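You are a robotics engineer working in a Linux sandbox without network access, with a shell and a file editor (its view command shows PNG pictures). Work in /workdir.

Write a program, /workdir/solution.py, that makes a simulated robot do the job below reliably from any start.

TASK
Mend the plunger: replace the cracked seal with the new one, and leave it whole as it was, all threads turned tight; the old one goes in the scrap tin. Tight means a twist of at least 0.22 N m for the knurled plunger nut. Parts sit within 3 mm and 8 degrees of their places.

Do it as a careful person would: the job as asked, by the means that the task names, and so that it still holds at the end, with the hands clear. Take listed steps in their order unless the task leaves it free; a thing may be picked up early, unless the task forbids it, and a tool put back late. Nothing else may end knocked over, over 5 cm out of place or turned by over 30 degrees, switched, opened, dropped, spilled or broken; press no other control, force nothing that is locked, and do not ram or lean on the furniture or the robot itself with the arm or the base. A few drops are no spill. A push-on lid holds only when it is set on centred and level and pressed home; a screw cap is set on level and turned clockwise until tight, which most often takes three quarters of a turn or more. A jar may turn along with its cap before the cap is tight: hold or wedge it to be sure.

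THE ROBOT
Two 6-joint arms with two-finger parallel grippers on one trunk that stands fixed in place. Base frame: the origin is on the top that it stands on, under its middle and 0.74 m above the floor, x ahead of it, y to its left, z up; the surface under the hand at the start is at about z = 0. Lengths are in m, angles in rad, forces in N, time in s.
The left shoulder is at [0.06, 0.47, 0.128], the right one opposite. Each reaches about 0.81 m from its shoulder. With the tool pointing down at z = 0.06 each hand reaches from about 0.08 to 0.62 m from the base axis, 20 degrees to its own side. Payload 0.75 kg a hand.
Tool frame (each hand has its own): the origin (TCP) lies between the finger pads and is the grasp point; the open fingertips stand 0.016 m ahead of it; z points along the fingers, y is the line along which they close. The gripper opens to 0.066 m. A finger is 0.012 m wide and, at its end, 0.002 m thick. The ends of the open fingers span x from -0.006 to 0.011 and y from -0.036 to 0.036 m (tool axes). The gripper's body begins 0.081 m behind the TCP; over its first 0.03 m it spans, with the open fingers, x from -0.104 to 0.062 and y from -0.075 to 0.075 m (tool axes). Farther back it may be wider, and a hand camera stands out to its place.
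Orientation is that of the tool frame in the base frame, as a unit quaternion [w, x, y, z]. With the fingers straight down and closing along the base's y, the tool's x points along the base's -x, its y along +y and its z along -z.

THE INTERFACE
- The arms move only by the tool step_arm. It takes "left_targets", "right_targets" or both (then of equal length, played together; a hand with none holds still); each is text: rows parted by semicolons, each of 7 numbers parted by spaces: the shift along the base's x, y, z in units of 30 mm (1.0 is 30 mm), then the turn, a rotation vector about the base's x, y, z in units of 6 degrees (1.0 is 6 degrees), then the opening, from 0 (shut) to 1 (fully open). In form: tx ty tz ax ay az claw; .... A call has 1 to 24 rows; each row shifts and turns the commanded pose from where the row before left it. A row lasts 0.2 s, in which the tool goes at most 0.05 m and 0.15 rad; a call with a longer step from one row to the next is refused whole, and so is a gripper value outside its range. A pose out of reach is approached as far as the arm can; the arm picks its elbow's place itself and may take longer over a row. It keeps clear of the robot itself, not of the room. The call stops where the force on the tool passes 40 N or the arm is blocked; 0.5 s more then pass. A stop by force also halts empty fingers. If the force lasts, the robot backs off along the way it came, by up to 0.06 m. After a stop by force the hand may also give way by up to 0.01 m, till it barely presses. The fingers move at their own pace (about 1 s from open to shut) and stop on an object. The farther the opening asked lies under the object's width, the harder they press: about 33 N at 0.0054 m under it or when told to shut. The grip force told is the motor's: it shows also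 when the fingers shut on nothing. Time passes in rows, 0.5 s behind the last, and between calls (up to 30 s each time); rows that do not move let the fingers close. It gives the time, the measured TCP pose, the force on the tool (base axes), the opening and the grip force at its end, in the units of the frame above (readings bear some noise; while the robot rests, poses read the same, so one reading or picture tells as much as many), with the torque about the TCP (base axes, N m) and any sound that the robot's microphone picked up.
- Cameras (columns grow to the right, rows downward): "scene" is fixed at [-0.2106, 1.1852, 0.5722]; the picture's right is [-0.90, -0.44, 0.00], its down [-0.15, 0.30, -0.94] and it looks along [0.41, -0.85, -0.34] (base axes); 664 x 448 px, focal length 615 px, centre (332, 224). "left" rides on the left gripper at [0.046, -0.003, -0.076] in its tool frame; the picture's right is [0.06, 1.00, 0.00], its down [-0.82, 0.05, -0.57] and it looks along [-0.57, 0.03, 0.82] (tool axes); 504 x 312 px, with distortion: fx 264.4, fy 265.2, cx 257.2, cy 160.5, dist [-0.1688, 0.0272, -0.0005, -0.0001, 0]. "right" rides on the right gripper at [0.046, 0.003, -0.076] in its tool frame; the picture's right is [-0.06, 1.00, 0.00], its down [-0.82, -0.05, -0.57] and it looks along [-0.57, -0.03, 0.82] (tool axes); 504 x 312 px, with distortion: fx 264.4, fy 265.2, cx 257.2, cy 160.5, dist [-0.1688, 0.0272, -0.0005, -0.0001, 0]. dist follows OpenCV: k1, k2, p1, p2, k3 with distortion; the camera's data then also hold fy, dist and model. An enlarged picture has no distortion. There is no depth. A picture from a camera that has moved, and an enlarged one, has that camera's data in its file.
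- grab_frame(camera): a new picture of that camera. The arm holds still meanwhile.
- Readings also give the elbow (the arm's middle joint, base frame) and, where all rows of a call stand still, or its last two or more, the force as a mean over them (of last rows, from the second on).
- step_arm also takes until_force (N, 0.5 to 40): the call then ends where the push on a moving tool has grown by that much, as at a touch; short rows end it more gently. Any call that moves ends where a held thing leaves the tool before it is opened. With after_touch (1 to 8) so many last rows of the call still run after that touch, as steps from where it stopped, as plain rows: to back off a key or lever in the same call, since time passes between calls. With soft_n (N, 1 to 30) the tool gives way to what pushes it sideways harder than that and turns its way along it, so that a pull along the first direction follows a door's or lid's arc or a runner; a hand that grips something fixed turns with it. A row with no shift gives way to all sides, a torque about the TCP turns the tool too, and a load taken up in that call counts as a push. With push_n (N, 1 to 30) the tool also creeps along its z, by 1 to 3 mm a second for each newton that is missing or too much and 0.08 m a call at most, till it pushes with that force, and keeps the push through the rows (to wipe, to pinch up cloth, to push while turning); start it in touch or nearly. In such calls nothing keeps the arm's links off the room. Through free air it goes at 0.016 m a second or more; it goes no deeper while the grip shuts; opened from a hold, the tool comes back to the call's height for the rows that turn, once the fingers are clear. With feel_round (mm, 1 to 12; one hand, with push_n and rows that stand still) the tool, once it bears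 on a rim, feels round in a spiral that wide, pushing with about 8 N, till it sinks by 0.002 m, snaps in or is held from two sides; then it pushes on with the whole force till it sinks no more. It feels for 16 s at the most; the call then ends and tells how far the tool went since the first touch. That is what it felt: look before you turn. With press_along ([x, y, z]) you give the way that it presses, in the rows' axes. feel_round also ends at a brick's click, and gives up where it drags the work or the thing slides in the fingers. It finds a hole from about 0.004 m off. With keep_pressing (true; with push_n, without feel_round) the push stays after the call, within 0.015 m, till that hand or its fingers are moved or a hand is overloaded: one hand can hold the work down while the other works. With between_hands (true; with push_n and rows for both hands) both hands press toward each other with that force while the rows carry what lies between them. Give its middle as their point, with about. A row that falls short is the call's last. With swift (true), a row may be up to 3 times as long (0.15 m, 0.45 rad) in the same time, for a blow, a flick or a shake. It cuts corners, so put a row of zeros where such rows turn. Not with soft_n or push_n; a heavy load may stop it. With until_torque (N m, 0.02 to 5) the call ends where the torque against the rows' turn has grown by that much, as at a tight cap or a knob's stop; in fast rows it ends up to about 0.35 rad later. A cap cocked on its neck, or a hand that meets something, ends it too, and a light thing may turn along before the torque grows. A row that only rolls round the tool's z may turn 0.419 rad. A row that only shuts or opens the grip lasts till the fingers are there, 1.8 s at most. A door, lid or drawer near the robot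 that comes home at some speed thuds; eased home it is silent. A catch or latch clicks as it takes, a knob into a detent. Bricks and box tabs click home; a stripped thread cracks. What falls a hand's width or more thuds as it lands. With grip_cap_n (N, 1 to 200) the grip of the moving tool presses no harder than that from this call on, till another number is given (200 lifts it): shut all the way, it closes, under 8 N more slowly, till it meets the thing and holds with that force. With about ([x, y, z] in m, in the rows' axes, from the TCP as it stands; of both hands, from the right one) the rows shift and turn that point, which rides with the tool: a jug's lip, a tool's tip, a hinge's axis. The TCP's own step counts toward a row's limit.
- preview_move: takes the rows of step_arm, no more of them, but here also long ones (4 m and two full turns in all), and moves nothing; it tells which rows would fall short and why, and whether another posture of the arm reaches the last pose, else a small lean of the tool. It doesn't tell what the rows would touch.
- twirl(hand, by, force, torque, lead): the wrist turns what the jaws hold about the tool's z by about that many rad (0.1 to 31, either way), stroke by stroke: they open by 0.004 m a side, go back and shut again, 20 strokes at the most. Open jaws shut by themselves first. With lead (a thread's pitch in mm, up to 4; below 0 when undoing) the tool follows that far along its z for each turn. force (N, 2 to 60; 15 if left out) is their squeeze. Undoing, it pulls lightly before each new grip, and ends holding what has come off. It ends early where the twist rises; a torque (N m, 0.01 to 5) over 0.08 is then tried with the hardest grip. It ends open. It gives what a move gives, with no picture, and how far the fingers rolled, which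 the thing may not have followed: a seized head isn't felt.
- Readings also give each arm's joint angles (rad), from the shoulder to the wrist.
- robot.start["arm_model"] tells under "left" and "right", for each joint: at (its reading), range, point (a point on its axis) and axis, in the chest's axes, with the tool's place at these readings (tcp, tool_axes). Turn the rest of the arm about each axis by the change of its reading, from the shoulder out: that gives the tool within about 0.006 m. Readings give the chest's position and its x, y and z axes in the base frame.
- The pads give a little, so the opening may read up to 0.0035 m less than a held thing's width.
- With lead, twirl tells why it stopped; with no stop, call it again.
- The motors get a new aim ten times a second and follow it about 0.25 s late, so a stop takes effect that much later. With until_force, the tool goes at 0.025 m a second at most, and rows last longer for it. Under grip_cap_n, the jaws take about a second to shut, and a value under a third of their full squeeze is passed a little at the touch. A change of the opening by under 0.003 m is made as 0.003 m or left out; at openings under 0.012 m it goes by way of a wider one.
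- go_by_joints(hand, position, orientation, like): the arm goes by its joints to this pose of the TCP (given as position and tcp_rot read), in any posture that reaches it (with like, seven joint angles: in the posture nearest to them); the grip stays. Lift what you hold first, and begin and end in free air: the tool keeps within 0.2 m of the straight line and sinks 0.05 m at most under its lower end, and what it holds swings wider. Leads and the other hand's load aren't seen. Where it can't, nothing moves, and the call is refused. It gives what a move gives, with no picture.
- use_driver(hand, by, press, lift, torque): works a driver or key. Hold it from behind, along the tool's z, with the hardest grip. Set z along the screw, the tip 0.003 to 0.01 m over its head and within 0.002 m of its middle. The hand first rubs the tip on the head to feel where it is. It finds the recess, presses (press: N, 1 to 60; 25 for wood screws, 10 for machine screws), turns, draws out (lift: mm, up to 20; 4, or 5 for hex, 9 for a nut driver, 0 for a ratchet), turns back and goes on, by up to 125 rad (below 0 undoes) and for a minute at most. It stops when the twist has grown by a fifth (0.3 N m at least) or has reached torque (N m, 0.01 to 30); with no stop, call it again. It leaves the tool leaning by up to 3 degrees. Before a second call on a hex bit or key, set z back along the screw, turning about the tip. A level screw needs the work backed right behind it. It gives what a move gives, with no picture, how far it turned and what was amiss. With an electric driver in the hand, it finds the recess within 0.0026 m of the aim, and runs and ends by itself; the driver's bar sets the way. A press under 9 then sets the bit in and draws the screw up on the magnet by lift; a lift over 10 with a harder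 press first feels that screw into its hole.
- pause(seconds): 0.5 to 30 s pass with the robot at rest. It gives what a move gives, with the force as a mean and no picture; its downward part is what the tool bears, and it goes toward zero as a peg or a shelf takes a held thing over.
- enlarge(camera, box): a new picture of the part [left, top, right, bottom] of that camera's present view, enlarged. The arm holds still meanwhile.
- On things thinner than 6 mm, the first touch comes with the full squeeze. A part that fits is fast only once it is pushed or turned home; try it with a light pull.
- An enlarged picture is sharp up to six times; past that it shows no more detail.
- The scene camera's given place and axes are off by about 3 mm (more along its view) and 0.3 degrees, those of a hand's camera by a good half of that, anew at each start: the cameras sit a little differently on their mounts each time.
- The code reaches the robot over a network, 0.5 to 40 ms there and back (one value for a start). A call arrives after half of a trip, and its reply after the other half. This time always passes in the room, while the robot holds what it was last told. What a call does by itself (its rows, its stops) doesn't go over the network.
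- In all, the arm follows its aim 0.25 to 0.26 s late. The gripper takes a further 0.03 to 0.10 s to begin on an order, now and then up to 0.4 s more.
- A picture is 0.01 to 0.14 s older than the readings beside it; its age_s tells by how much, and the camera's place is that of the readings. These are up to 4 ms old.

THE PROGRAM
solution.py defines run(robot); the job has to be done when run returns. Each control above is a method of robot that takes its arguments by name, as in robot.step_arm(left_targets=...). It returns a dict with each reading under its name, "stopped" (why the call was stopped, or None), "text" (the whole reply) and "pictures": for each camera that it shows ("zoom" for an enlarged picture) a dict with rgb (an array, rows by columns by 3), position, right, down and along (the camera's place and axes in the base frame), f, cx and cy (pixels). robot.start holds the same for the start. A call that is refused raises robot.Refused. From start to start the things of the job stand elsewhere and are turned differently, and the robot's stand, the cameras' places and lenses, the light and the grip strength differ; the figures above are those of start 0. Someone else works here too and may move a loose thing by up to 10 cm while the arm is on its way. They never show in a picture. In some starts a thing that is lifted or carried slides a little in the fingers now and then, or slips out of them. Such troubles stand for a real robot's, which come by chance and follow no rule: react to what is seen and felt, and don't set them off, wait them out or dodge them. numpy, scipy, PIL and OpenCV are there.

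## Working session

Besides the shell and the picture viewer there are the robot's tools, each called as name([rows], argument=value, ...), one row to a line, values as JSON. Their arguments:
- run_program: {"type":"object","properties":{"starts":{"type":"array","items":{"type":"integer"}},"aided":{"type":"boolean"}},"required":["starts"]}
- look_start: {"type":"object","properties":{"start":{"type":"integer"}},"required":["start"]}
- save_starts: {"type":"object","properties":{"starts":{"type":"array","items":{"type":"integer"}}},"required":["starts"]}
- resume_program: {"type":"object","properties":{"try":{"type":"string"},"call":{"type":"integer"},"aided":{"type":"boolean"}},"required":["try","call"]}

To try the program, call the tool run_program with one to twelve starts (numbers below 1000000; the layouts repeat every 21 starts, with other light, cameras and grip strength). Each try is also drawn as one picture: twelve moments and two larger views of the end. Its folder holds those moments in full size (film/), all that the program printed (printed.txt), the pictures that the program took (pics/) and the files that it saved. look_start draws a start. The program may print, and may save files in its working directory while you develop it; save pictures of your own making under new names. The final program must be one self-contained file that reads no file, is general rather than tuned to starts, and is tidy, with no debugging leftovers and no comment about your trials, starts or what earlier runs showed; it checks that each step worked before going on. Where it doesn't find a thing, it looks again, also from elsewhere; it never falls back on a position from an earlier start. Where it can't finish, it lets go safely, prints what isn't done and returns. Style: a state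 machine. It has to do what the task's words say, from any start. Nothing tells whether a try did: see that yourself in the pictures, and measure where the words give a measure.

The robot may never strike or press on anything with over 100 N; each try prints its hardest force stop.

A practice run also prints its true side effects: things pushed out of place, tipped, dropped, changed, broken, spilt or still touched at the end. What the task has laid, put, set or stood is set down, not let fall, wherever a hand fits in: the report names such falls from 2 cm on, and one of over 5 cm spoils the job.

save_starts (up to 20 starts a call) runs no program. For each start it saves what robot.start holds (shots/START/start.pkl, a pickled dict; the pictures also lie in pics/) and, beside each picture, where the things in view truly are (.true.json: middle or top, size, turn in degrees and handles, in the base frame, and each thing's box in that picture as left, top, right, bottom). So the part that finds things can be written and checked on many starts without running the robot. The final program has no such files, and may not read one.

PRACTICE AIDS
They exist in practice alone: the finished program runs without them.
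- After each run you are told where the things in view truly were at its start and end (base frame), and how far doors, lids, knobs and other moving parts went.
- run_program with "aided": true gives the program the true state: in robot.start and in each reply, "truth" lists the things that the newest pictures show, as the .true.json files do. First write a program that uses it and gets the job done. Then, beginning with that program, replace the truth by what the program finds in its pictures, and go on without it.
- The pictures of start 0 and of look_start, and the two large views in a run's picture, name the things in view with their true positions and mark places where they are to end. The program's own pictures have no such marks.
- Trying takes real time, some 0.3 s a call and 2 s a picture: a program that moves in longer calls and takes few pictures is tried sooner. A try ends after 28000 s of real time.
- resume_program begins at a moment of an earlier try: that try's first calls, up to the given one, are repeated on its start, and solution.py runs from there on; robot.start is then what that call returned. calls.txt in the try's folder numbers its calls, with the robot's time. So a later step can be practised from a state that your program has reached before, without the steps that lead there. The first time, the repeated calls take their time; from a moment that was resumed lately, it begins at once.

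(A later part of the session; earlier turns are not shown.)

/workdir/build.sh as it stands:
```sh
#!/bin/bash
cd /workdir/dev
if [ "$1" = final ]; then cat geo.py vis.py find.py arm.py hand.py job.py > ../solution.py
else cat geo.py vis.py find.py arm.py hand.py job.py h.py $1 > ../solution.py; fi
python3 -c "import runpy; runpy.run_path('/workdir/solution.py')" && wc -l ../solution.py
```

```bash
cd /workdir && ./build.sh final && cp solution.py keep/sol_058_final.py && awk 'length>120' solution.py | wc -l && cat dev/job.py
```

```text
1796 ../solution.py
0


# ---------------------------------------------------------------- the job

ROD_TOP = 0.129
NUT_FREE = 0.1276
PITCH = 2 * MM
SWING = 2.8
BEARS, STRAINS, TIGHT = 0.16, 0.24, 0.47
LEANS = np.array([-32, -24, -16, -8, 0, 8, 16, 24, 32, 42, 52]) * DEG
BACK_OFF = frame(UP * -0.042)
LEFT_SIDE, MIDDLE, RIGHT_SIDE = np.array([(0.35, 0.38, 0), (0.4, 0.1, 0), (0.35, -0.1, 0)])  # where searches begin


class Part:
    """A ring of the plunger, with sizes given in mm; its seat is its foot's height on the rod.

    Upright it is held by its neck, otherwise by its waist: each a height over its foot, and the width there.
    """

    def __init__(self, name, shape, colour, seat, neck, waist=None, either_way=False):
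        self.name, self.shape, self.colour, self.either_way = name, shape, colour, either_way
        self.seat = self.height = seat * MM
        self.neck, self.waist = np.array(neck) * MM, np.array(waist or neck) * MM
        self.pose, self.lost, self.searches, self.tried = np.eye(4), False, 0, []

    def rests_at(self, height):
        """Notes its foot's height on the rod; a plain ring that is nearly down lies on its seat."""
        self.height = self.seat if self.shape is not NUT and height < self.seat + 6 * MM else height

    def seated(self):
        return abs(self.height - self.seat) < 4.5 * MM

    def perched(self):
        """Whether it only hangs on the rod's end."""
        return self.height > ROD_TOP

    def spot(self):
        return self.shape.spot(self.pose)

    def flat(self):
        return abs(self.pose[2, 2]) > 0.99

    def ready(self):
        return self.flat() and (self.pose[2, 2] > 0 or self.either_way)

    def askew(self, tilt):
        """How far a tilt is from one in which the part can be used."""
        return wrap(2 * tilt) / 2 if self.either_way else wrap(tilt)

    def righting(self, pitch):
        """The tool's lean that takes the part as far toward upright as it goes near the table."""
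        return float(np.clip(-self.askew(pitch), LEANS[0], LEANS[-1]))

    def grasp(self):
        return self.neck if self.pose[2, 2] > 0.7 else self.waist

    def gripping(self, rotation):
        return off_ground(around(apply(self.pose, UP * self.grasp()[0]), rotation), max(self.spot()[2], -2 * MM))

    def lose(self, position):
        self.pose, self.lost, self.tried = frame(position * [1, 1, 0]), True, []


class Job:
    """The state machine: each state is a method that returns the next one."""

    MOST_SETBACKS, MOST_STATES, MOST_SEARCHES = 14, 170, 3

    def __init__(self, robot):
        self.robot = robot
        self.left = self.hand = Hand(robot, "left", (0.34, 0.46, 0.24))
        self.right = Hand(robot, "right", (0.2, -0.32, 0.26))
        self.old = Part("cracked seal", SEAL, "grey", 56, (9, 51), either_way=True)
        self.new = Part("new seal", SEAL, "orange", 56, (12, 51), (9, 51))
        self.nut = Part("nut", NUT, "grey", 115, (8, 34))
        kept = [Part("spacer", SPACER, "brass", 60, (20, 40), (13, 40)),
                Part("upper seal", SEAL, "orange", 86, (9, 51)),
                Part("follower", FOLLOWER, "brass", 90, (19.5, 28), (5, 40)), self.nut]
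        self.stack, self.mended = [self.old] + kept, [self.new] + kept
        self.new.lose(LEFT_SIDE)
        self.table, self.blocked = Table(), []
        self.part = self.tin = None
        self.tight = self.binned = False

    def run(self, state):
        setbacks = 0
        for count in itertools.count():
            if state is None:
                return
            if setbacks > self.MOST_SETBACKS or count > self.MOST_STATES:
                state = self.give_up
            try:
                state = state()
            except (Setback, self.robot.Refused) as setback:
                print(f"Setback in {state.__name__}: {setback}")
                setbacks += 1
                state = None if state == self.give_up else self.recover

    # ------------------------------------------------------------ states

    def survey(self):
        self.right.jump(self.right.rest)
        self.left.jump((0.14, 0.1, 0.24))
        self.find_stand()
        if self.tin is None:
            self.find_tin()
        return self.choose

    def choose(self):
        """Picks the next step from where the parts are."""
        in_order = self.stack == self.mended[:len(self.stack)]
        in_order = in_order and all(part.seated() or (part is self.nut and not part.perched()) for part in self.stack)
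        wanted = (self.mended[len(self.stack):] + [self.old])[0] if in_order else None
        if self.hand.load:
            if self.hand.load is not wanted or self.hand is not self.worker(wanted) or not self.sits_well():
                return self.put_aside
            return self.put_in_tin if wanted is self.old else self.thread_on
        for part in self.loose():
            can_wait = part is self.old and part.searches and not self.tight
            if (part.lost or not part.ready()) and not can_wait:
                self.part = part
                return self.search if part.lost else self.fetch
        if not in_order:
            return self.undo_nut if self.stack[-1] is self.nut else self.lift_off
        if wanted is self.old and not self.tight:
            return self.tighten
        self.part = wanted
        return self.finish if self.binned else self.fetch

    def search(self):
        """Looks over the table for the part in work, first round where it was last."""
        part = self.part
        if part.searches == self.MOST_SEARCHES:
            return self.give_up
        for hand, pose in self.viewpoints(part.spot(), (self.left, self.right)):
            self.use(hand)
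            self.travel(pose)
            view = self.look(WIDE)
            if any(self.identify(self.look(view.box(spot, 0.11)), part, spot) for spot in self.candidates(view, part)):
                if self.confirm(part, hand) is not None:
                    part.searches = 0
                    return self.choose
        part.searches += 1
        raise Setback(f"the {part.name} is not to be seen within reach")

    def undo_nut(self):
        """Turns the nut off its thread; the last stroke begins well before the end and goes past it."""
        hand, nut = self.use(self.left), self.nut
        self.part, self.tight = nut, False
        self.hover()
        for stroke in range(16):
            before = nut.height
            self.take_nut(-SWING)
            to_go = (NUT_FREE - (nut.height + before) / 2) / PITCH * 2 * np.pi
            perched = stroke == 0 and nut.perched()
            off_thread = stroke % 4 == 3 and nut.height < nut.seat + 2 * MM
            turn = 2 * SWING if to_go < 3.8 else min(2 * SWING, to_go - 2.2)
            if not perched:
                hand.roll(turn - SWING)
            nut.height = min(nut.height + turn / (2 * np.pi) * PITCH, NUT_FREE)
            if (to_go < 3.8 or perched or off_thread) and self.nut_comes_off():
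                self.stack.pop()
                hand.face_ahead()
                return self.choose
            hand.load = None
        raise Setback("the nut does not come off")

    def lift_off(self):
        hand, part = self.use(self.left), self.stack[-1]
        self.part = part
        hand.grip(part.neck[1] + 16 * MM)
        if not self.on_rod(self.hover(), part):
            raise Setback(f"the {part.name} does not show on the rod")
        self.reach_for(around(self.on_axis(part.neck[0], part.pose)[:3, 3], self.at_rod(part)))
        hand.take(part)
        hand.go(hand.carrying(self.on_axis(ROD_TOP + 0.014)), pace=0.01, free=False)
        self.stack.pop()
        return self.choose

    def put_aside(self):
        """Sets the load down on a bare place, as near upright as the hand can turn it."""
        hand, part = self.hand, self.hand.load
        for _ in range(4):
            rest = self.plan_rest(self.free_spots(part))
            spot = part.shape.spot(rest)
            tool = hand.carrying(rest)
            self.travel(frame(spot + UP * 0.095, attitude(np.arctan2(-tool[0, 1], tool[1, 1]))))
            self.look()
            if self.room_at(spot, part) > part.shape.radius() + 0.012:
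                break
        self.set_down(self.plan_rest([(0, spot)]))
        self.confirm(part, hand)
        return self.choose

    def fetch(self):
        """Picks up the part in work; where its own hand cannot, the other one does and hands it on by the table."""
        part = self.part
        grip = self.confirm(part, self.worker(part))
        self.binned = part is self.old and bool(part.tried) and self.in_tin(part)
        if grip is None or self.binned:
            return self.choose
        hand = self.hand
        part.tried.append(grip)
        self.reach_for(grip, height=2 * MM)
        hand.take(part)
        hand.go(hand.place() @ frame(UP * -0.035), pace=0.015, free=False)
        self.look()
        return self.choose

    def thread_on(self):
        """Brings the load's hole over the rod and lowers it to its seat, or the nut to its thread."""
        hand, part = self.hand, self.hand.load
        self.hover()
        for _ in range(6):
            if not self.line_up():
                return self.put_aside
            if self.start_nut() if part is self.nut else self.slip_over():
                break
            hand.go(hand.carrying(self.on_axis(ROD_TOP + 0.012, yaw=hand.yaw())), pace=0.01, free=False)
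            hand.face_ahead()
        else:
            raise Setback(f"the {part.name} does not go onto the rod")
        if part is not self.nut:
            seat = self.on_axis(part.seat - 3 * MM, frame(self.foot() * [1, 1, 0]))
            hand.go(hand.carrying(seat), pace=0.01, free=False)
        felt = self.foot()[2]
        part.rests_at(felt)
        self.stack.append(part)
        hand.release()
        if part is not self.nut:
            if not self.on_rod(self.hover(), part):
                raise Setback(f"the {part.name} does not show on the rod")
            part.rests_at(min(felt, part.height))
        return self.choose

    def tighten(self):
        """Runs the nut down its thread; the last of the way goes in steps, with the twist read after each."""
        hand, nut = self.use(self.left), self.nut
        self.part = nut
        if apart(hand.place(), self.on_axis(nut.height))[0] > 0.03:
            self.hover()
        runs_free = True
        for _ in range(16):
            self.take_nut(SWING)
            if nut.perched():
                hand.release()
                break
            hand.lift(hand.place()[2, 3] - 2 * MM, free=False)
            free = (nut.height - nut.seat - 3 * MM) / PITCH * 2 * np.pi * runs_free
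            stiff = free > 0.3 and hand.roll(max(SWING - free, -SWING), until_torque=BEARS)["stopped"]
            tight = not stiff and self.pull_tight()
            nut.height = max(nut.seat, nut.height - (SWING - hand.q[5]) / (2 * np.pi) * PITCH)
            hand.release()
            if tight or stiff:
                if not self.on_rod(self.hover(), nut):
                    raise Setback("the nut does not show on the rod")
                if not nut.seated():
                    break
                if tight:
                    self.tight = True
                    return self.choose
                runs_free = False
        return self.undo_nut

    def put_in_tin(self):
        hand, part = self.hand, self.hand.load
        if self.tin is None:
            self.find_tin()
        for _ in range(5):
            middle = self.tin[:3, 3]
            self.travel(frame(UP * 0.05) @ hand.carrying(self.plan_rest([(0, middle)])))
            if not self.sight_tin(self.look(WIDE), self.tin):
                self.find_tin()
            elif np.linalg.norm(self.tin[:3, 3] - middle) < 0.012:
                break
        else:
            raise Setback("the scrap tin does not show from above")
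        self.set_down(self.plan_rest([(0, self.tin[:3, 3] + UP * 4 * MM)]))
        self.binned = self.confirm(part, hand) is not None and self.in_tin(part)
        return self.choose

    def recover(self):
        """Gets the hand clear, and finds out whether the part in work is held, on the rod or lost."""
        hand, part = self.hand, self.part
        hand.note(self.robot.pause(seconds=1.0))
        place = hand.place()
        at_rod = hand.stand is not None and np.linalg.norm((place - hand.stand)[:2, 3]) < 0.04 and place[2, 3] > 0.06
        if hand.load and not hand.holds():
            hand.load.lose(place[:3, 3])
        if not hand.holds() or not hand.load or hand.load in self.stack:
            hand.load = None
            hand.grip(0.066)
        hand.lift(max(place[2, 3], ROD_TOP + 0.05 if at_rod else 0.09), pace=0.015, free=False)
        if abs(hand.q[3]) < 0.2:
            hand.face_ahead()
        self.travel(self.outlook(hand, place[:3, 3]), free=False)
        hand.jump(hand.pose[:3, 3] + UP * 0.01)
        if self.left.stand is None:
            return self.survey
        if at_rod and part and not hand.load and (part.lost or part in self.stack):
            self.stack = [other for other in self.stack if other is not part] + [part]
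            part.lost = not self.on_rod(self.hover(), part)
            if part.lost:
                self.stack.pop().lose(hand.stand[:3, 3])
        return self.choose

    def finish(self):
        self.retire()
        print("Done: the new seal is in, the nut is tight and the cracked seal lies in the tin.")

    def give_up(self):
        """Tells what is left to do, sets down what is held and takes the hand away."""
        undone = [f"fit the {part.name}" for part in self.mended if part not in self.stack]
        undone += ["tighten the nut"] * (not self.tight) + ["put the cracked seal in the tin"] * (not self.binned)
        print("Not done:", ", ".join(undone))
        hand = self.hand
        if hand.load and hand.load not in self.stack and hand.holds():
            self.set_down(self.plan_rest(self.free_spots(hand.load)))
        hand.load = None
        hand.grip(0.066)
        self.retire()

    # ------------------------------------------------------------ sharing out the work

    def worker(self, part):
        return self.right if part is self.old else self.left

    def other(self, hand):
        return self.left if hand is self.right else self.right

    def travel(self, pose, **options):
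        self.hand.travel(pose, self.clutter(), **options)

    def retire(self):
        self.travel(frame(self.hand.rest, attitude()), free=False)

    def use(self, hand):
        """Makes this the working hand, with the other out of its way."""
        if hand is not self.hand:
            self.retire()
            self.hand = hand
        if hand.stand is None:
            self.find_stand()
        return hand

    # ------------------------------------------------------------ the plunger

    def stand(self):
        return self.hand.stand if self.hand.stand is not None else self.other(self.hand).stand
< truncated lines 353-541 >
...nv(self.stand()), shape.spot(pose))
        lowest = -0.005 if np.abs(aside).max() < 0.065 else -0.02
        can_lie = on_top(pose[:3, 3]) and np.hypot(*aside) > 0.03 and ground > lowest
        if fit.merit < least or not can_lie or part.colour not in colours_of(view, shape, pose):
            return False
        if shape.mirrored and pose[:3, 2] @ part.pose[:3, 2] < -0.2:
            pose = shape.inverted(pose)
        part.pose, part.lost = shape.levelled(pose), False
        return True

    def confirm(self, part, hand):
        """Looks at a loose part from just short of the grip on it, and returns that grip."""
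        hand, grip = self.plan_grip(part, hand)
        for _ in range(4):
            if grip is None:
                break
            self.use(hand)
            if abs(hand.gap - part.grasp()[1] - 16 * MM) > 4 * MM:
                hand.grip(part.grasp()[1] + 16 * MM)
            self.travel(grip @ BACK_OFF)
            if not self.locate(self.look(), part):
                break
            before, (hand, grip) = grip, self.plan_grip(part, hand)
            if grip is not None and hand is self.hand and np.all(np.less(apart(grip, before), (0.012, 0.15))):
                return grip
        part.lost, part.tried = True, []
        return None

    def sight_tin(self, view, pose):
        """Fits the tin's rim near a pose; it counts only where that fixes the tin's place both ways."""
        poses = [inv(view.eye) @ frame([*pose[:2, 3], z * MM], pose[:3, :3]) for z in (0, 7, -7, 14)]
        fit = best_fit(view, TIN, poses, [0.02, 0.02, 0.004, 0.02, 0.02, 0.15], (0.15, 0.15))
        if fit.support < 0.8 or fit.count < 30 or fit.doubt[:2].max() > 3 * MM:
            return False
        seen = view.eye @ fit.pose
        self.tin = frame(seen[:3, 3], turned(np.arctan2(seen[1, 0], seen[0, 0])))
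        return True

    def spot_tin(self, view):
        score, square = find_square(view, "red", 0.065, 0.02)
        return score > 0.25 and self.sight_tin(view, square)

    def find_tin(self):
        near = RIGHT_SIDE if self.tin is None else self.tin[:3, 3]
        for _, pose in self.viewpoints(near, [self.hand]):
            self.travel(pose)
            if self.spot_tin(self.look(WIDE)):
                return
        raise Setback("the scrap tin is not to be seen")

    def in_tin(self, part):
        return self.tin is not None and np.abs(apply(inv(self.tin), part.spot())[:2]).max() < 0.05

    # ------------------------------------------------------------ room on the table

    def clutter(self, leaving_out=None, tall=False):
        """The things to keep clear of; with tall, also the robot's own posts and a slope along the far side."""
        clutter, stand = Clutter(), self.stand()
        if stand is not None:
            clutter.add(stand, 0.0155, 0, (0.07, 0.07))
            clutter.add(stand, 0.056, 0.024)
            clutter.add(stand, ROD_TOP, 0.009)
            for part in self.stack:
                clutter.add(stand, part.height + part.shape.height(), part.shape.radius())
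        for part in self.loose():
            if part is not leaving_out and not part.lost:
                top = apply(part.pose, part.shape.hull())[:, 2].max()
                clutter.add(frame(part.spot()), top, part.shape.radius() * (1 if part.flat() else 1.2))
        if self.tin is not None:
            for quarter in range(4):
                clutter.add(self.tin @ frame(rotation=turned(quarter * np.pi / 2)) @ frame([0.064, 0, 0]),
                            0.036, 0.007, (0, 0.064))
        if tall:
            for foot in (np.zeros(3), self.left.points[0], self.right.points[0]):
                clutter.add(frame(foot), 0.4, 0.06)
            for beyond, top in ((0, 0.04), (0.025, 0.075), (0.05, 0.11)):
                clutter.add(frame([0.75 + beyond, 0, 0]), top, 0, (0.2, 1))
        return clutter

    def room(self, part):
        taken = [(other.spot(), other.shape.radius()) for other in self.loose() if other is not part and not other.lost]
        return self.table.room(taken + [(self.stand()[:3, 3], 0.085)] + [(spot, 0.02) for spot in self.blocked])

    def room_at(self, spot, part):
        return self.room(part).flat[np.linalg.norm(self.table.points - spot, axis=-1).argmin()]

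    def free_spots(self, part):
        """Bare places within reach, with their costs; within both hands' reach if the part is to change hands."""
        points = self.table.points
        shared = self.worker(part) is not self.hand or part is self.old
        wish = np.array([0.2, -0.01, 0]) if shared else self.stand()[:3, 3] + [-0.16, 0.04, 0]
        cost = np.linalg.norm(points - wish, axis=-1) + 20 * np.maximum(0.05 - self.room(part), 0)
        cost += 20 * np.maximum(0.13 - points[..., 0], 0)
        for hand in (self.left, self.right) if shared else (self.hand,):
            cost += 20 * np.maximum(np.linalg.norm(points[..., :2] - hand.points[0, :2], axis=-1) - 0.53, 0)
        cost, points = cost[::3, ::3].ravel(), points[::3, ::3].reshape(-1, 3)
        order = cost.argsort()
        return [(cost[at], points[at]) for at in np.r_[order[:12], order[12:400:5]]]

    def cheapest(self, hand, part, options):
        """Of options (cost, the tool's poses, result): the least cost and its result.

        Brushing a thing adds to the cost; running deep into one rules the option out.
        """
        clutter, points = self.clutter(part, tall=True), tool_points(min(part.grasp()[1] + 16 * MM, 0.066))
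        depths = np.array([max(0, clutter.depths(poses, points, 3 * MM).max()) for _, poses, _ in options])
        costs = [cost for cost, _, _ in options] + 100 * depths
        for at in np.argsort(costs):
            if depths[at] < 0.022 and all(hand.manages(pose) for pose in options[at][1]):
                return costs[at], options[at][2]
        return np.inf, None

    def grips(self, hand, part):
        """Grips on a loose part: those cost least that lean little and let it be stood upright.

        One on its side may also be taken by its faces, which serves only to move it to where there is room.
        """
        bearing, usual = hand.bearing(part.spot()), self.rod_lean(part) * (part is not self.old)
        along = np.arctan2(part.pose[1, 2], part.pose[0, 2])
        by_rim = bearing + np.arange(-135, 136, 15) * DEG if part.flat() else along + np.array([0, np.pi])
        by_faces = along + np.array([-90, 90]) * DEG if abs(part.pose[2, 2]) < 0.5 else []
        for yaw, lean in itertools.product([*by_rim, *by_faces], [usual, *LEANS]):
            grip = part.gripping(attitude(yaw, lean))
            pitch = tilt_of(part.pose[:3, :3], yaw) - lean
            cost = 0.3 * abs(lean - usual)
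            cost += 1.0 if yaw in by_faces else max(0, abs(part.askew(pitch + part.righting(pitch))) - 0.4)
            cost += 0.02 * abs(wrap(yaw - bearing)) + 0.03 * abs(wrap(yaw - hand.yaw()))
            cost += 0.3 * sum(apart(grip, tried)[1] < 0.4 for tried in part.tried)
            yield cost, [grip, grip @ BACK_OFF], grip

    def plan_grip(self, part, hand):
        """The hand that is to take a loose part, this one if it can do so well, and its grip (None if out of reach)."""
        cost, grip = self.cheapest(hand, part, list(self.grips(hand, part)))
        if cost > 0.8:
            other = self.other(hand)
            other_cost, other_grip = self.cheapest(other, part, list(self.grips(other, part)))
            if other_cost + 0.8 < cost:
                return other, other_grip
        return hand, grip

    def plan_rest(self, spots):
        """The pose in which to let go of the load, at one of these spots (given with their costs).

        A part that is upside down is turned onto its side, and one that would only fall back is set
        down as it is; either goes where there is room to take it again with the fingers leaning.
        """
        hand, part = self.hand, self.hand.load
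        pitch = hand.pitch()
        righted = pitch if hand.by_faces() else wrap(pitch + part.righting(pitch))
        flat = pitch - wrap(2 * pitch) / 2
        unfinished, hopeless = abs(part.askew(righted)) > np.array([50, 110]) * DEG
        options = []
        for (cost, spot), turn in itertools.product(spots, np.array([0, -30, 30, -60, 60, -90, 90]) * DEG):
            yaw = hand.bearing(spot) + turn
            next_grips = [around(spot + UP * 0.012, attitude(yaw, lean)) for lean in LEANS[[0, -1]]] * int(unfinished)
            for tilt, more, penalty in ((flat if hopeless else righted, next_grips, 0), (pitch, [], 1.5)):
                rest = part.shape.resting(spot, turned(yaw, tilt))
                options.append((cost + 0.02 * abs(turn) + penalty, [hand.carrying(rest)] + more, rest))
        rest = self.cheapest(hand, part, options)[1]
        if rest is None:
            raise Setback(f"there is no place within reach for the {part.name}")
        return rest

    # ------------------------------------------------------------ handling

    def reach_for(self, pose, across=1.2 * MM, height=1.2 * MM):
        """Goes sideways till the fingers point at a pose, and then ahead to it."""
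        hand, goal = self.hand, self.hand.reading(pose)
        *aside, ahead = hand.miss(goal)[:3] @ goal[:3, :3]
        if np.hypot(*aside) > 5 * MM and ahead > 8 * MM:
            hand.move(goal @ frame(UP * -ahead), pace=0.015)
        if np.linalg.norm(hand.miss(goal)[:3]) > 6 * MM:
            hand.move(goal, pace=0.015)
        if hand.miss(goal)[:3] @ goal[:3, 2] > 12 * MM:
            raise Setback("something is in the way of the fingers")
        hand.settle(goal, across, height)

    def set_down(self, rest):
        """Lowers the load onto the ground and lets go; it settles on the nearest of its faces."""
        hand, part = self.hand, self.hand.load
        spot, yaw = part.shape.spot(rest), np.arctan2(-rest[0, 1], rest[1, 1])
        pose, tilt = off_ground(hand.carrying(rest), spot[2]), tilt_of(rest[:3, :3], yaw)
        if np.any(np.greater(apart(pose, hand.place()), (0.1, 0.1))):
            self.travel(frame(UP * 0.035) @ pose)
        hand.go(frame(UP * -4 * MM) @ pose, pace=0.012, free=False)
        if hand.place()[2, 3] > pose[2, 3] + 0.022:
            self.blocked.append(spot)
            raise Setback(f"the {part.name} does not get down to the ground")
        settled = min((0, part.shape.lying, np.pi), key=lambda face: abs(face - abs(tilt)))
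        part.pose, part.tried = part.shape.resting(spot, turned(yaw, np.copysign(settled, tilt))), []
        hand.relax()
        hand.release()

    def line_up(self):
        """Brings the load's hole just over the rod's end and checks that in a picture, while it sits well."""
        hand = self.hand
        for _ in range(4):
            if not self.sits_well():
                break
            self.reach_for(hand.carrying(self.on_axis(ROD_TOP + 5 * MM)), 0.5 * MM)
            if not self.sight(self.look()):
                raise Setback("the stand does not show past the load")
            if np.linalg.norm((self.foot() - hand.stand[:3, 3])[:2]) < 0.9 * MM:
                break
        return self.sits_well()

    def slip_over(self):
        """Presses the load over the rod's end, and twists it to and fro where it catches there."""
        hand = self.hand
        for depth in (7 * MM, 11 * MM):
            hand.go(hand.carrying(self.on_axis(ROD_TOP - depth)), pace=0.004, free=False)
            for angle in hand.aim[5] + np.array([0.25, -0.25, 0]):
                if self.foot()[2] < ROD_TOP - 4 * MM:
                    return True
                hand.roll(angle)
        return self.foot()[2] < ROD_TOP - 4 * MM

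    def start_nut(self):
        """Sets the nut on the rod's end and gives it the first turn without letting go.

        A push then tells whether the thread has taken it: upside down, it just slides on.
        """
        hand = self.hand

        def at(height):
            return hand.carrying(self.on_axis(height, yaw=hand.yaw()))

        hand.roll(SWING)
        self.sight(self.look())
        self.reach_for(at(ROD_TOP + 3 * MM), 0.5 * MM)
        hand.go(at(NUT_FREE - 3 * MM), pace=0.004, free=False)
        self.nut.height = NUT_FREE
        self.stack.append(self.nut)
        jammed = "torque" in str(hand.roll(-SWING, 0.3, until_torque=0.15)["stopped"])
        touching = at(NUT_FREE - 3 * MM)
        hand.go(frame(UP * -6 * MM) @ touching, pace=0.004, free=False)
        seen = self.sight(self.look())
        off = self.foot() - self.on_axis(NUT_FREE)[:3, 3]
        slid = seen and off[2] < -5.5 * MM
        straight = np.linalg.norm(off[:2]) < 1.8 * MM and abs((hand.place() @ hand.hold)[2, 2]) > np.cos(8 * DEG)
        taken = seen and straight and not slid and not jammed and off[2] < 0.6 * MM
        if not taken:
            hand.go(touching, pace=0.004, free=False)
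            hand.roll(SWING)
            taken = not slid and not self.nut_comes_off()
        self.stack.pop()
        if slid:
            hand.hold = NUT.inverted(hand.hold)
            raise Setback("the nut is upside down")
        return taken

    def take_nut(self, angle):
        """With open jaws, turns the wrist to this angle; then grips the nut on the wrist's axis."""
        hand, nut = self.hand, self.nut
        hand.grip(nut.neck[1] + 16 * MM)
        hand.roll(angle)
        view = self.look()
        if not (self.sight(view) and self.on_rod(view, nut)):
            raise Setback("the nut does not show on the rod")
        self.reach_for(around(nut.pose[:3, 3], attitude(hand.yaw()), np.array([0.5, 0, 13.5]) * MM), 0.9 * MM)
        hand.take(nut)

    def nut_comes_off(self):
        """Lifts the nut a little and sees whether the stand has stayed behind."""
        hand = self.hand
        height, rise = hand.place()[2, 3], hand.rise
        hand.lift(height + 0.012, pace=0.006, free=False)
        if self.sight(self.look()) and self.foot()[2] > self.nut.height + 4 * MM:
            hand.lift(ROD_TOP + 0.04, pace=0.01)
            return True
        hand.rise = rise
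        hand.lift(height, pace=0.006, free=False)
        return False

    def pull_tight(self):
        """Turns on till the twist reads tight, or has long been near that with the fingers sliding.

        It ends early where the hand is drawn aside: the grip is then off the nut's middle.
        """
        hand, start = self.hand, self.hand.pose
        twist = strain = aside = 0.0
        while hand.aim[5] > 0.01 - SWING and twist < TIGHT and strain < 0.8 and aside < 5 * MM:
            twist = hand.roll(hand.aim[5] - (0.04 if twist > BEARS else 0.18))[hand.name + "_wrist_torque"][2]
            strain += max(0, twist - STRAINS)
            aside = np.linalg.norm((hand.pose - start)[:2, 3])
        hand.roll(hand.q[5])
        return twist >= TIGHT or strain >= 0.8


def run(robot):
    job = Job(robot)
    job.run(job.survey)
```

run_program(starts=[745374,656862,292597,320969,274313,109422,121920,285934,970073,781334,612811,829800])

```text
start 745374: the program ran to its end; ended at 535 s after 446 calls; force stops 0; side effects: none; picture: runs/058_start745374/film.png
truly, at the start (base frame, m): plunger stand middle [0.397, 0.113, 0.065], turned -64.0 degrees; seal middle [0.325, 0.449, 0.017], turned 119.0 degrees; brass spacer middle [0.397, 0.113, 0.073], turned -64.0 degrees; seal middle [0.397, 0.113, 0.094], turned -64.0 degrees; brass follower middle [0.397, 0.113, 0.102], turned -64.0 degrees; knurled plunger nut middle [0.397, 0.113, 0.123], turned -64.0 degrees; cracked seal middle [0.397, 0.113, 0.064], turned -64.0 degrees; scrap tin top [0.381, -0.098, 0.004], turned -115.0 degrees; scrap tin middle [0.381, -0.098, 0.018], turned -115.0 degrees; plunger parts board middle [0.333, 0.39, 0.008], turned -90.0 degrees; plunger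 leaflet middle [0.621, 0.088, 0.133], turned -90.0 degrees
truly, at the end (base frame, m): plunger stand middle [0.397, 0.113, 0.065], turned -64.0 degrees; seal middle [0.397, 0.113, 0.064], turned 147.0 degrees; brass spacer middle [0.397, 0.113, 0.073], turned -76.0 degrees; seal middle [0.396, 0.114, 0.094], turned -79.0 degrees; brass follower middle [0.397, 0.113, 0.102], turned -64.0 degrees; knurled plunger nut middle [0.397, 0.113, 0.123], turned 144.0 degrees; cracked seal middle [0.38, -0.098, 0.012], turned -38.0 degrees; scrap tin top [0.381, -0.098, 0.004], turned -115.0 degrees; plunger parts board middle [0.333, 0.39, 0.008], turned -90.0 degrees; brown shorts middle [0.311, -0.482, 0.032], its own corners (two of the hem, then the upper outer ends) [[0.268, -0.443, 0.001], [0.288, -0.55, 0.001], [0.316, -0.561, 0.023], [0.225, -0.45, 0.001]], the middle of its top edge [0.324, -0.562, 0.051], 21% lying open; scrap tin middle [0.381, -0.098, 0.018], turned -115.0 degrees
Setback in lift_off: stopped in row 6 (left hand): the held thing left the tool; the commanded pose is now the measured one
Done: the new seal is in, the nut is tight and the cracked seal lies in the tin.

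start 656862: the program ran to its end; ended at 481 s after 410 calls; force stops 0; side effects: none; picture: runs/058_start656862/film.png
truly, at the start (base frame, m): plunger stand middle [0.403, 0.125, 0.065], turned -84.0 degrees; seal middle [0.389, 0.424, 0.017], turned 136.0 degrees; brass spacer middle [0.403, 0.125, 0.073], turned -84.0 degrees; seal middle [0.403, 0.125, 0.094], turned -84.0 degrees; brass follower middle [0.403, 0.125, 0.102], turned -84.0 degrees; knurled plunger nut middle [0.403, 0.125, 0.123], turned -84.0 degrees; cracked seal middle [0.403, 0.125, 0.064], turned -84.0 degrees; scrap tin top [0.355, -0.09, 0.004], turned -96.0 degrees; scrap tin middle [0.355, -0.09, 0.018], turned -96.0 degrees; plunger parts board middle [0.333, 0.39, 0.008], turned -90.0 degrees; plunger leaflet middle [0.615, 0.129, 0.133], turned -91.0 degrees
truly, at the end (base frame, m): plunger stand middle [0.403, 0.125, 0.065], turned -84.0 degrees; seal middle [0.403, 0.125, 0.064], turned 156.0 degrees; brass spacer middle [0.403, 0.125, 0.073], turned -117.0 degrees; seal middle [0.403, 0.125, 0.094], turned -87.0 degrees; brass follower middle [0.403, 0.125, 0.102], turned -101.0 degrees; knurled plunger nut middle [0.403, 0.125, 0.123], turned -30.0 degrees; cracked seal middle [0.356, -0.09, 0.012], turned -59.0 degrees; scrap tin top [0.355, -0.09, 0.004], turned -96.0 degrees; plunger parts board middle [0.333, 0.39, 0.008], turned -90.0 degrees; brown shorts middle [0.311, -0.482, 0.032], its own corners (two of the hem, then the upper outer ends) [[0.268, -0.443, 0.001], [0.288, -0.55, 0.001], [0.316, -0.561, 0.023], [0.225, -0.45, 0.001]], the middle of its top edge [0.325, -0.562, 0.051], 21% lying open; scrap tin middle [0.355,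 -0.09, 0.018], turned -96.0 degrees
Done: the new seal is in, the nut is tight and the cracked seal lies in the tin.

start 292597: the program ran to its end; ended at 510 s after 431 calls; force stops 0; side effects: none; picture: runs/058_start292597/film.png
truly, at the start (base frame, m): plunger stand middle [0.397, 0.11, 0.065], turned -98.0 degrees; seal middle [0.393, 0.371, 0.017], turned 90.0 degrees; brass spacer middle [0.397, 0.11, 0.073], turned -98.0 degrees; seal middle [0.397, 0.11, 0.094], turned -98.0 degrees; brass follower middle [0.397, 0.11, 0.102], turned -98.0 degrees; knurled plunger nut middle [0.397, 0.11, 0.123], turned -98.0 degrees; cracked seal middle [0.397, 0.11, 0.064], turned -98.0 degrees; scrap tin top [0.341, -0.084, 0.004], turned -70.0 degrees; scrap tin middle [0.341, -0.084, 0.018], turned -70.0 degrees; plunger parts board middle [0.325, 0.382, 0.008], turned -93.0 degrees; plunger leaflet middle [0.61, 0.114, 0.133], turned -91.0 degrees
truly, at the end (base frame, m): plunger stand middle [0.397, 0.11, 0.065], turned -98.0 degrees; seal middle [0.397, 0.109, 0.064], turned 105.0 degrees; brass spacer middle [0.397, 0.109, 0.073], turned -110.0 degrees; seal middle [0.397, 0.109, 0.094], turned -109.0 degrees; brass follower middle [0.397, 0.11, 0.102], turned -114.0 degrees; knurled plunger nut middle [0.397, 0.11, 0.123], turned -56.0 degrees; cracked seal middle [0.341, -0.085, 0.012], turned -67.0 degrees; scrap tin top [0.341, -0.084, 0.004], turned -70.0 degrees; plunger parts board middle [0.325, 0.382, 0.008], turned -93.0 degrees; brown shorts middle [0.311, -0.482, 0.032], its own corners (two of the hem, then the upper outer ends) [[0.268, -0.443, 0.001], [0.288, -0.55, 0.001], [0.316, -0.561, 0.023], [0.225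, -0.45, 0.001]], the middle of its top edge [0.325, -0.562, 0.051], 21% lying open; scrap tin middle [0.341, -0.084, 0.018], turned -70.0 degrees
Setback in lift_off: stopped in row 6 (left hand): the held thing left the tool; the commanded pose is now the measured one
Done: the new seal is in, the nut is tight and the cracked seal lies in the tin.

start 320969: the program ran to its end; ended at 509 s after 430 calls; force stops 0; side effects: none; picture: runs/058_start320969/film.png
truly, at the start (base frame, m): plunger stand middle [0.363, 0.097, 0.065], turned -91.0 degrees; seal middle [0.361, 0.354, 0.017], turned 66.0 degrees; brass spacer middle [0.363, 0.097, 0.073], turned -91.0 degrees; seal middle [0.363, 0.097, 0.094], turned -91.0 degrees; brass follower middle [0.363, 0.097, 0.102], turned -91.0 degrees; knurled plunger nut middle [0.363, 0.097, 0.123], turned -91.0 degrees; cracked seal middle [0.363, 0.097, 0.064], turned -91.0 degrees; scrap tin top [0.424, -0.073, 0.004], turned -80.0 degrees; scrap tin middle [0.424, -0.073, 0.018], turned -80.0 degrees; plunger parts board middle [0.329, 0.398, 0.008], turned -90.0 degrees; plunger leaflet middle [0.619, 0.146, 0.133], turned -91.0 degrees
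truly, at the end (base frame, m): plunger stand middle [0.363, 0.096, 0.065], turned -91.0 degrees; seal middle [0.362, 0.097, 0.064], turned 82.0 degrees; brass spacer middle [0.363, 0.096, 0.073], turned -109.0 degrees; seal middle [0.363, 0.096, 0.094], turned -100.0 degrees; brass follower middle [0.362, 0.096, 0.102], turned -94.0 degrees; knurled plunger nut middle [0.363, 0.096, 0.123], turned -38.0 degrees; cracked seal middle [0.426, -0.074, 0.012], turned -64.0 degrees; scrap tin top [0.424, -0.073, 0.004], turned -80.0 degrees; plunger parts board middle [0.329, 0.398, 0.008], turned -90.0 degrees; brown shorts middle [0.311, -0.482, 0.032], its own corners (two of the hem, then the upper outer ends) [[0.268, -0.443, 0.001], [0.288, -0.55, 0.001], [0.316, -0.561, 0.023], [0.225, -0.45, 0.001]], the middle of its top edge [0.325, -0.562, 0.051], 21% lying open; scrap tin middle [0.424, -0.073, 0.018], turned -80.0 degrees; plunger leaflet middle [0.619, 0.146, 0.133], turned -91.0 degrees
Done: the new seal is in, the nut is tight and the cracked seal lies in the tin.

start 274313: the program ran to its end; ended at 508 s after 443 calls; force stops 0; side effects: none; picture: runs/058_start274313/film.png
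truly, at the start (base frame, m): plunger stand middle [0.389, 0.151, 0.065], turned -128.0 degrees; seal middle [0.337, 0.481, 0.017], turned -147.0 degrees; brass spacer middle [0.389, 0.151, 0.073], turned -128.0 degrees; seal middle [0.389, 0.151, 0.094], turned -128.0 degrees; brass follower middle [0.389, 0.151, 0.102], turned -128.0 degrees; knurled plunger nut middle [0.389, 0.151, 0.123], turned -128.0 degrees; cracked seal middle [0.389, 0.151, 0.064], turned -128.0 degrees; scrap tin top [0.384, -0.037, 0.004], turned -95.0 degrees; brown shorts middle [0.311, -0.432, 0.032], its own corners (two of the hem, then the upper outer ends) [[0.268, -0.393, 0.001], [0.288, -0.5, 0.001], [0.316, -0.511, 0.023], [0.225, -0.4, 0.001]], the middle of its top edge [0.324, -0.512, 0.051], 21% lying open; plunger parts board middle [0.333, 0.44, 0.008], turned -90.0 degrees; plunger leaflet middle [0.619, 0.168, 0.133], turned -90.0 degrees
truly, at the end (base frame, m): plunger stand middle [0.389, 0.151, 0.065], turned -128.0 degrees; seal middle [0.389, 0.151, 0.064], turned -119.0 degrees; brass spacer middle [0.39, 0.151, 0.073], turned -144.0 degrees; seal middle [0.389, 0.151, 0.094], turned -142.0 degrees; brass follower middle [0.389, 0.151, 0.102], turned -124.0 degrees; knurled plunger nut middle [0.389, 0.151, 0.123], turned 56.0 degrees; cracked seal middle [0.386, -0.033, 0.012], turned -101.0 degrees; scrap tin top [0.384, -0.037, 0.004], turned -95.0 degrees; plunger parts board middle [0.333, 0.44, 0.008], turned -90.0 degrees; brown shorts middle [0.311, -0.432, 0.032], its own corners (two of the hem, then the upper outer ends) [[0.268, -0.393, 0.001], [0.288, -0.5, 0.001], [0.316, -0.511, 0.023], [0.225, -0.4, 0.001]], the middle of its top edge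 [0.324, -0.512, 0.051], 21% lying open; scrap tin middle [0.384, -0.037, 0.018], turned -95.0 degrees; plunger leaflet middle [0.619, 0.168, 0.133], turned -90.0 degrees
Done: the new seal is in, the nut is tight and the cracked seal lies in the tin.

start 109422: the program ran to its end; ended at 481 s after 403 calls; force stops 0; side effects: none; picture: runs/058_start109422/film.png
truly, at the start (base frame, m): plunger stand middle [0.381, 0.123, 0.065], turned -97.0 degrees; seal middle [0.367, 0.441, 0.017], turned -112.0 degrees; brass spacer middle [0.381, 0.123, 0.073], turned -97.0 degrees; seal middle [0.381, 0.123, 0.094], turned -97.0 degrees; brass follower middle [0.381, 0.123, 0.102], turned -97.0 degrees; knurled plunger nut middle [0.381, 0.123, 0.123], turned -97.0 degrees; cracked seal middle [0.381, 0.123, 0.064], turned -97.0 degrees; scrap tin top [0.353, -0.104, 0.004], turned -84.0 degrees; scrap tin middle [0.353, -0.104, 0.018], turned -84.0 degrees; plunger parts board middle [0.333, 0.39, 0.008], turned -90.0 degrees; plunger leaflet middle [0.617, 0.124, 0.133], turned -89.0 degrees
truly, at the end (base frame, m): plunger stand middle [0.381, 0.123, 0.065], turned -97.0 degrees; seal middle [0.381, 0.123, 0.064], turned -95.0 degrees; brass spacer middle [0.381, 0.122, 0.073], turned -111.0 degrees; seal middle [0.381, 0.123, 0.094], turned -97.0 degrees; brass follower middle [0.381, 0.123, 0.102], turned -113.0 degrees; knurled plunger nut middle [0.381, 0.123, 0.123], turned -57.0 degrees; cracked seal middle [0.355, -0.102, 0.012], turned -84.0 degrees; scrap tin top [0.353, -0.104, 0.004], turned -84.0 degrees; plunger parts board middle [0.333, 0.39, 0.008], turned -90.0 degrees; brown shorts middle [0.311, -0.482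, 0.032], its own corners (two of the hem, then the upper outer ends) [[0.268, -0.443, 0.001], [0.288, -0.55, 0.001], [0.316, -0.561, 0.023], [0.225, -0.45, 0.001]], the middle of its top edge [0.324, -0.562, 0.051], 21% lying open; scrap tin middle [0.353, -0.104, 0.018], turned -84.0 degrees
Done: the new seal is in, the nut is tight and the cracked seal lies in the tin.

start 121920: the program ran to its end; ended at 512 s after 435 calls; force stops 0; side effects: none; picture: runs/058_start121920/film.png
truly, at the start (base frame, m): plunger stand middle [0.399, 0.144, 0.065], turned -107.0 degrees; seal middle [0.383, 0.35, 0.017], turned 178.0 degrees; brass spacer middle [0.399, 0.144, 0.073], turned -107.0 degrees; seal middle [0.399, 0.144, 0.094], turned -107.0 degrees; brass follower middle [0.399, 0.144, 0.102], turned -107.0 degrees; knurled plunger nut middle [0.399, 0.144, 0.123], turned -107.0 degrees; cracked seal middle [0.399, 0.144, 0.064], turned -107.0 degrees; scrap tin top [0.424, -0.061, 0.004], turned -98.0 degrees; scrap tin middle [0.424, -0.061, 0.018], turned -98.0 degrees; plunger parts board middle [0.333, 0.39, 0.008], turned -90.0 degrees; plunger leaflet middle [0.621, 0.097, 0.133], turned -90.0 degrees
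truly, at the end (base frame, m): plunger stand middle [0.399, 0.144, 0.065], turned -107.0 degrees; seal middle [0.399, 0.145, 0.064], turned -161.0 degrees; brass spacer middle [0.399, 0.145, 0.073], turned -139.0 degrees; seal middle [0.399, 0.144, 0.094], turned -140.0 degrees; brass follower middle [0.399, 0.144, 0.102], turned -124.0 degrees; knurled plunger nut middle [0.399, 0.144, 0.123], turned 62.0 degrees; cracked seal middle [0.426, -0.064, 0.012], turned -88.0 degrees; scrap tin top [0.424, -0.061, 0.004], turned -98.0 degrees; plunger parts board middle [0.333, 0.39, 0.008], turned -90.0 degrees; brown shorts middle [0.311, -0.482, 0.032], its own corners (two of the hem, then the upper outer ends) [[0.268, -0.443, 0.001], [0.288, -0.55, 0.001], [0.316, -0.561, 0.023], [0.225, -0.45, 0.001]], the middle of its top edge [0.325, -0.562, 0.051], 21% lying open; filter bowl middle [0.321, 0.485, -0.162], turned -90.0 degrees; scrap tin middle [0.424, -0.061, 0.018], turned -98.0 degrees
Done: the new seal is in, the nut is tight and the cracked seal lies in the tin.

start 285934: the program ran to its end; ended at 531 s after 457 calls; force stops 0; side effects: none; picture: runs/058_start285934/film.png
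truly, at the start (base frame, m): plunger stand middle [0.388, 0.066, 0.065], turned -73.0 degrees; seal middle [0.324, 0.281, 0.017], turned 95.0 degrees; brass spacer middle [0.388, 0.066, 0.073], turned -73.0 degrees; seal middle [0.388, 0.066, 0.094], turned -73.0 degrees; brass follower middle [0.388, 0.066, 0.102], turned -73.0 degrees; knurled plunger nut middle [0.388, 0.066, 0.123], turned -73.0 degrees; cracked seal middle [0.388, 0.066, 0.064], turned -73.0 degrees; scrap tin top [0.341, -0.141, 0.004], turned -70.0 degrees; scrap tin middle [0.341, -0.141, 0.018], turned -70.0 degrees; plunger parts board middle [0.333, 0.34, 0.008], turned -90.0 degrees; plunger leaflet middle [0.618, 0.073, 0.133], turned -88.0 degrees
truly, at the end (base frame, m): plunger stand middle [0.388, 0.066, 0.065], turned -73.0 degrees; seal middle [0.388, 0.065, 0.064], turned 110.0 degrees; brass spacer middle [0.388, 0.065, 0.073], turned -98.0 degrees; seal middle [0.388, 0.065, 0.094], turned -90.0 degrees; brass follower middle [0.388, 0.066, 0.102], turned -70.0 degrees; knurled plunger nut middle [0.388, 0.066, 0.123], turned 66.0 degrees; cracked seal middle [0.344, -0.146, 0.012], turned -50.0 degrees; scrap tin top [0.341, -0.141, 0.004], turned -70.0 degrees; plunger parts board middle [0.333, 0.34, 0.008], turned -90.0 degrees; brown shorts middle [0.311, -0.532, 0.032], its own corners (two of the hem, then the upper outer ends) [[0.268, -0.493, 0.001], [0.288, -0.6, 0.001], [0.316, -0.611, 0.023], [0.225, -0.5, 0.001]], the middle of its top edge [0.324, -0.612, 0.051], 21% lying open; scrap tin middle [0.341, -0.141, 0.018], turned -70.0 degrees; filter bowl middle [0.321, 0.435, -0.162], turned -90.0 degrees
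Done: the new seal is in, the nut is tight and the cracked seal lies in the tin.

start 970073: the program ran to its end; ended at 546 s after 438 calls; force stops 0; side effects: none; picture: runs/058_start970073/film.png
truly, at the start (base frame, m): plunger stand middle [0.409, 0.186, 0.065], turned -106.0 degrees; seal middle [0.443, 0.551, 0.017], turned -164.0 degrees; brass spacer middle [0.409, 0.186, 0.073], turned -106.0 degrees; seal middle [0.409, 0.186, 0.094], turned -106.0 degrees; brass follower middle [0.409, 0.186, 0.102], turned -106.0 degrees; knurled plunger nut middle [0.409, 0.186, 0.123], turned -106.0 degrees; cracked seal middle [0.409, 0.186, 0.064], turned -106.0 degrees; scrap tin top [0.332, 0.006, 0.004], turned -101.0 degrees; scrap tin middle [0.332, 0.006, 0.018], turned -101.0 degrees; plunger leaflet middle [0.613, 0.22, 0.133], turned -90.0 degrees; plunger parts board middle [0.333, 0.517, 0.008], turned -90.0 degrees; brown shorts middle [0.311, -0.382, 0.032], its own corners (two of the hem, then the upper outer ends) [[0.268, -0.343, 0.001], [0.288, -0.45, 0.001], [0.316, -0.461, 0.023], [0.225, -0.35, 0.001]], the middle of its top edge [0.324, -0.462, 0.051], 21% lying open
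truly, at the end (base frame, m): plunger stand middle [0.409, 0.186, 0.065], turned -106.0 degrees; seal middle [0.409, 0.185, 0.064], turned -142.0 degrees; brass spacer middle [0.41, 0.185, 0.073], turned -87.0 degrees; seal middle [0.41, 0.185, 0.094], turned -118.0 degrees; brass follower middle [0.41, 0.186, 0.102], turned -112.0 degrees; knurled plunger nut middle [0.409, 0.186, 0.123], turned 71.0 degrees; cracked seal middle [0.333, 0.007, 0.012], turned -106.0 degrees; scrap tin top [0.332, 0.006, 0.004], turned -101.0 degrees; plunger parts board middle [0.333, 0.517, 0.008], turned -90.0 degrees; brown shorts middle [0.311, -0.382, 0.032], its own corners (two of the hem, then the upper outer ends) [[0.268, -0.343, 0.001], [0.288, -0.45, 0.001], [0.316, -0.461, 0.023], [0.225, -0.35, 0.001]], the middle of its top edge [0.324, -0.462, 0.051], 21% lying open; plunger leaflet middle [0.613, 0.22, 0.133], turned -90.0 degrees; scrap tin middle [0.332, 0.006, 0.018], turned -101.0 degrees
Done: the new seal is in, the nut is tight and the cracked seal lies in the tin.

start 781334: the program ran to its end; ended at 530 s after 453 calls; force stops 1, the hardest at 40 N; side effects: none; picture: runs/058_start781334/film.png
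truly, at the start (base frame, m): plunger stand middle [0.387, 0.137, 0.065], turned -89.0 degrees; seal middle [0.327, 0.451, 0.017], turned -153.0 degrees; brass spacer middle [0.387, 0.137, 0.073], turned -89.0 degrees; seal middle [0.387, 0.137, 0.094], turned -89.0 degrees; brass follower middle [0.387, 0.137, 0.102], turned -89.0 degrees; knurled plunger nut middle [0.387, 0.137, 0.123], turned -89.0 degrees; cracked seal middle [0.387, 0.137, 0.064], turned -89.0 degrees; scrap tin top [0.359, -0.07, 0.004], turned -111.0 degrees; scrap tin middle [0.359, -0.07, 0.018], turned -111.0 degrees; plunger parts board middle [0.33, 0.394, 0.008], turned -90.0 degrees; plunger leaflet middle [0.613, 0.124, 0.133], turned -91.0 degrees
truly, at the end (base frame, m): plunger stand middle [0.387, 0.137, 0.065], turned -89.0 degrees; seal middle [0.387, 0.138, 0.064], turned -135.0 degrees; brass spacer middle [0.387, 0.137, 0.073], turned -120.0 degrees; seal middle [0.387, 0.138, 0.094], turned -105.0 degrees; brass follower middle [0.387, 0.137, 0.102], turned -105.0 degrees; knurled plunger nut middle [0.387, 0.137, 0.123], turned -31.0 degrees; cracked seal middle [0.358, -0.069, 0.012], turned -59.0 degrees; scrap tin top [0.359, -0.07, 0.004], turned -111.0 degrees; plunger parts board middle [0.33, 0.394, 0.008], turned -90.0 degrees; brown shorts middle [0.311, -0.482, 0.032], its own corners (two of the hem, then the upper outer ends) [[0.268, -0.443, 0.001], [0.288, -0.55, 0.001], [0.316, -0.561, 0.023], [0.225, -0.45, 0.001]], the middle of its top edge [0.325, -0.562, 0.051], 21% lying open; scrap tin middle [0.359, -0.07, 0.018], turned -111.0 degrees
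Setback in thread_on: stopped in row 3 (left hand): the force on the tool passed its limit at 40 N (the readings are from after the stop); the commanded pose is now the measured one
Done: the new seal is in, the nut is tight and the cracked seal lies in the tin.

start 612811: the program ran to its end; ended at 568 s after 455 calls; force stops 0; side effects: none; picture: runs/058_start612811/film.png
truly, at the start (base frame, m): plunger stand middle [0.394, 0.141, 0.065], turned -86.0 degrees; seal middle [0.322, 0.287, 0.017], turned -2.0 degrees; brass spacer middle [0.394, 0.141, 0.073], turned -86.0 degrees; seal middle [0.394, 0.141, 0.094], turned -86.0 degrees; brass follower middle [0.394, 0.141, 0.102], turned -86.0 degrees; knurled plunger nut middle [0.394, 0.141, 0.123], turned -86.0 degrees; cracked seal middle [0.394, 0.141, 0.064], turned -86.0 degrees; scrap tin top [0.399, -0.036, 0.004], turned -101.0 degrees; scrap tin middle [0.399, -0.036, 0.018], turned -101.0 degrees; plunger parts board middle [0.333, 0.39, 0.008], turned -90.0 degrees; plunger leaflet middle [0.591, 0.029, 0.133], turned -90.0 degrees
truly, at the end (base frame, m): plunger stand middle [0.394, 0.141, 0.065], turned -86.0 degrees; seal middle [0.395, 0.141, 0.064], turned 24.0 degrees; brass spacer middle [0.394, 0.141, 0.073], turned -117.0 degrees; seal middle [0.394, 0.142, 0.094], turned -116.0 degrees; brass follower middle [0.395, 0.141, 0.102], turned -100.0 degrees; knurled plunger nut middle [0.394, 0.141, 0.123], turned -40.0 degrees; cracked seal middle [0.4, -0.036, 0.012], turned -62.0 degrees; scrap tin top [0.399, -0.036, 0.004], turned -101.0 degrees; plunger parts board middle [0.333, 0.39, 0.008], turned -90.0 degrees; brown shorts middle [0.311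, -0.482, 0.032], its own corners (two of the hem, then the upper outer ends) [[0.268, -0.443, 0.001], [0.288, -0.55, 0.001], [0.316, -0.561, 0.023], [0.225, -0.45, 0.001]], the middle of its top edge [0.324, -0.562, 0.051], 21% lying open; scrap tin middle [0.399, -0.036, 0.018], turned -101.0 degrees
Setback in thread_on: stopped in row 6 (left hand): the held thing left the tool; the commanded pose is now the measured one
Done: the new seal is in, the nut is tight and the cracked seal lies in the tin.

start 829800: the program ran to its end; ended at 488 s after 407 calls; force stops 0; side effects: none; picture: runs/058_start829800/film.png
truly, at the start (base frame, m): plunger stand middle [0.428, 0.156, 0.065], turned -92.0 degrees; seal middle [0.386, 0.415, 0.017], turned -111.0 degrees; brass spacer middle [0.428, 0.156, 0.073], turned -92.0 degrees; seal middle [0.428, 0.156, 0.094], turned -92.0 degrees; brass follower middle [0.428, 0.156, 0.102], turned -92.0 degrees; knurled plunger nut middle [0.428, 0.156, 0.123], turned -92.0 degrees; cracked seal middle [0.428, 0.156, 0.064], turned -92.0 degrees; scrap tin top [0.361, -0.076, 0.004], turned -115.0 degrees; brown shorts middle [0.311, -0.482, 0.032], its own corners (two of the hem, then the upper outer ends) [[0.268, -0.443, 0.001], [0.288, -0.55, 0.001], [0.316, -0.561, 0.023], [0.225, -0.45, 0.001]], the middle of its top edge [0.324, -0.562, 0.051], 21% lying open; plunger parts board middle [0.329, 0.399, 0.008], turned -93.0 degrees; plunger leaflet middle [0.613, 0.12, 0.133], turned -90.0 degrees; scrap tin middle [0.361, -0.076, 0.018], turned -115.0 degrees
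truly, at the end (base frame, m): plunger stand middle [0.428, 0.156, 0.065], turned -92.0 degrees; seal middle [0.428, 0.156, 0.064], turned -83.0 degrees; seal middle [0.427, 0.156, 0.094], turned -92.0 degrees; brass follower middle [0.428, 0.155, 0.102], turned -113.0 degrees; cracked seal middle [0.358, -0.077, 0.012], turned -71.0 degrees; scrap tin top [0.36, -0.076, 0.004], turned -115.0 degrees; plunger parts board middle [0.329, 0.399, 0.008], turned -93.0 degrees; brown shorts middle [0.311, -0.482, 0.032], its own corners (two of the hem, then the upper outer ends) [[0.268, -0.443, 0.001], [0.288, -0.55, 0.001], [0.316, -0.561, 0.023], [0.225, -0.45, 0.001]], the middle of its top edge [0.324, -0.562, 0.051], 21% lying open; scrap tin middle [0.36, -0.076, 0.018], turned -115.0 degrees
Done: the new seal is in, the nut is tight and the cracked seal lies in the tin.
```

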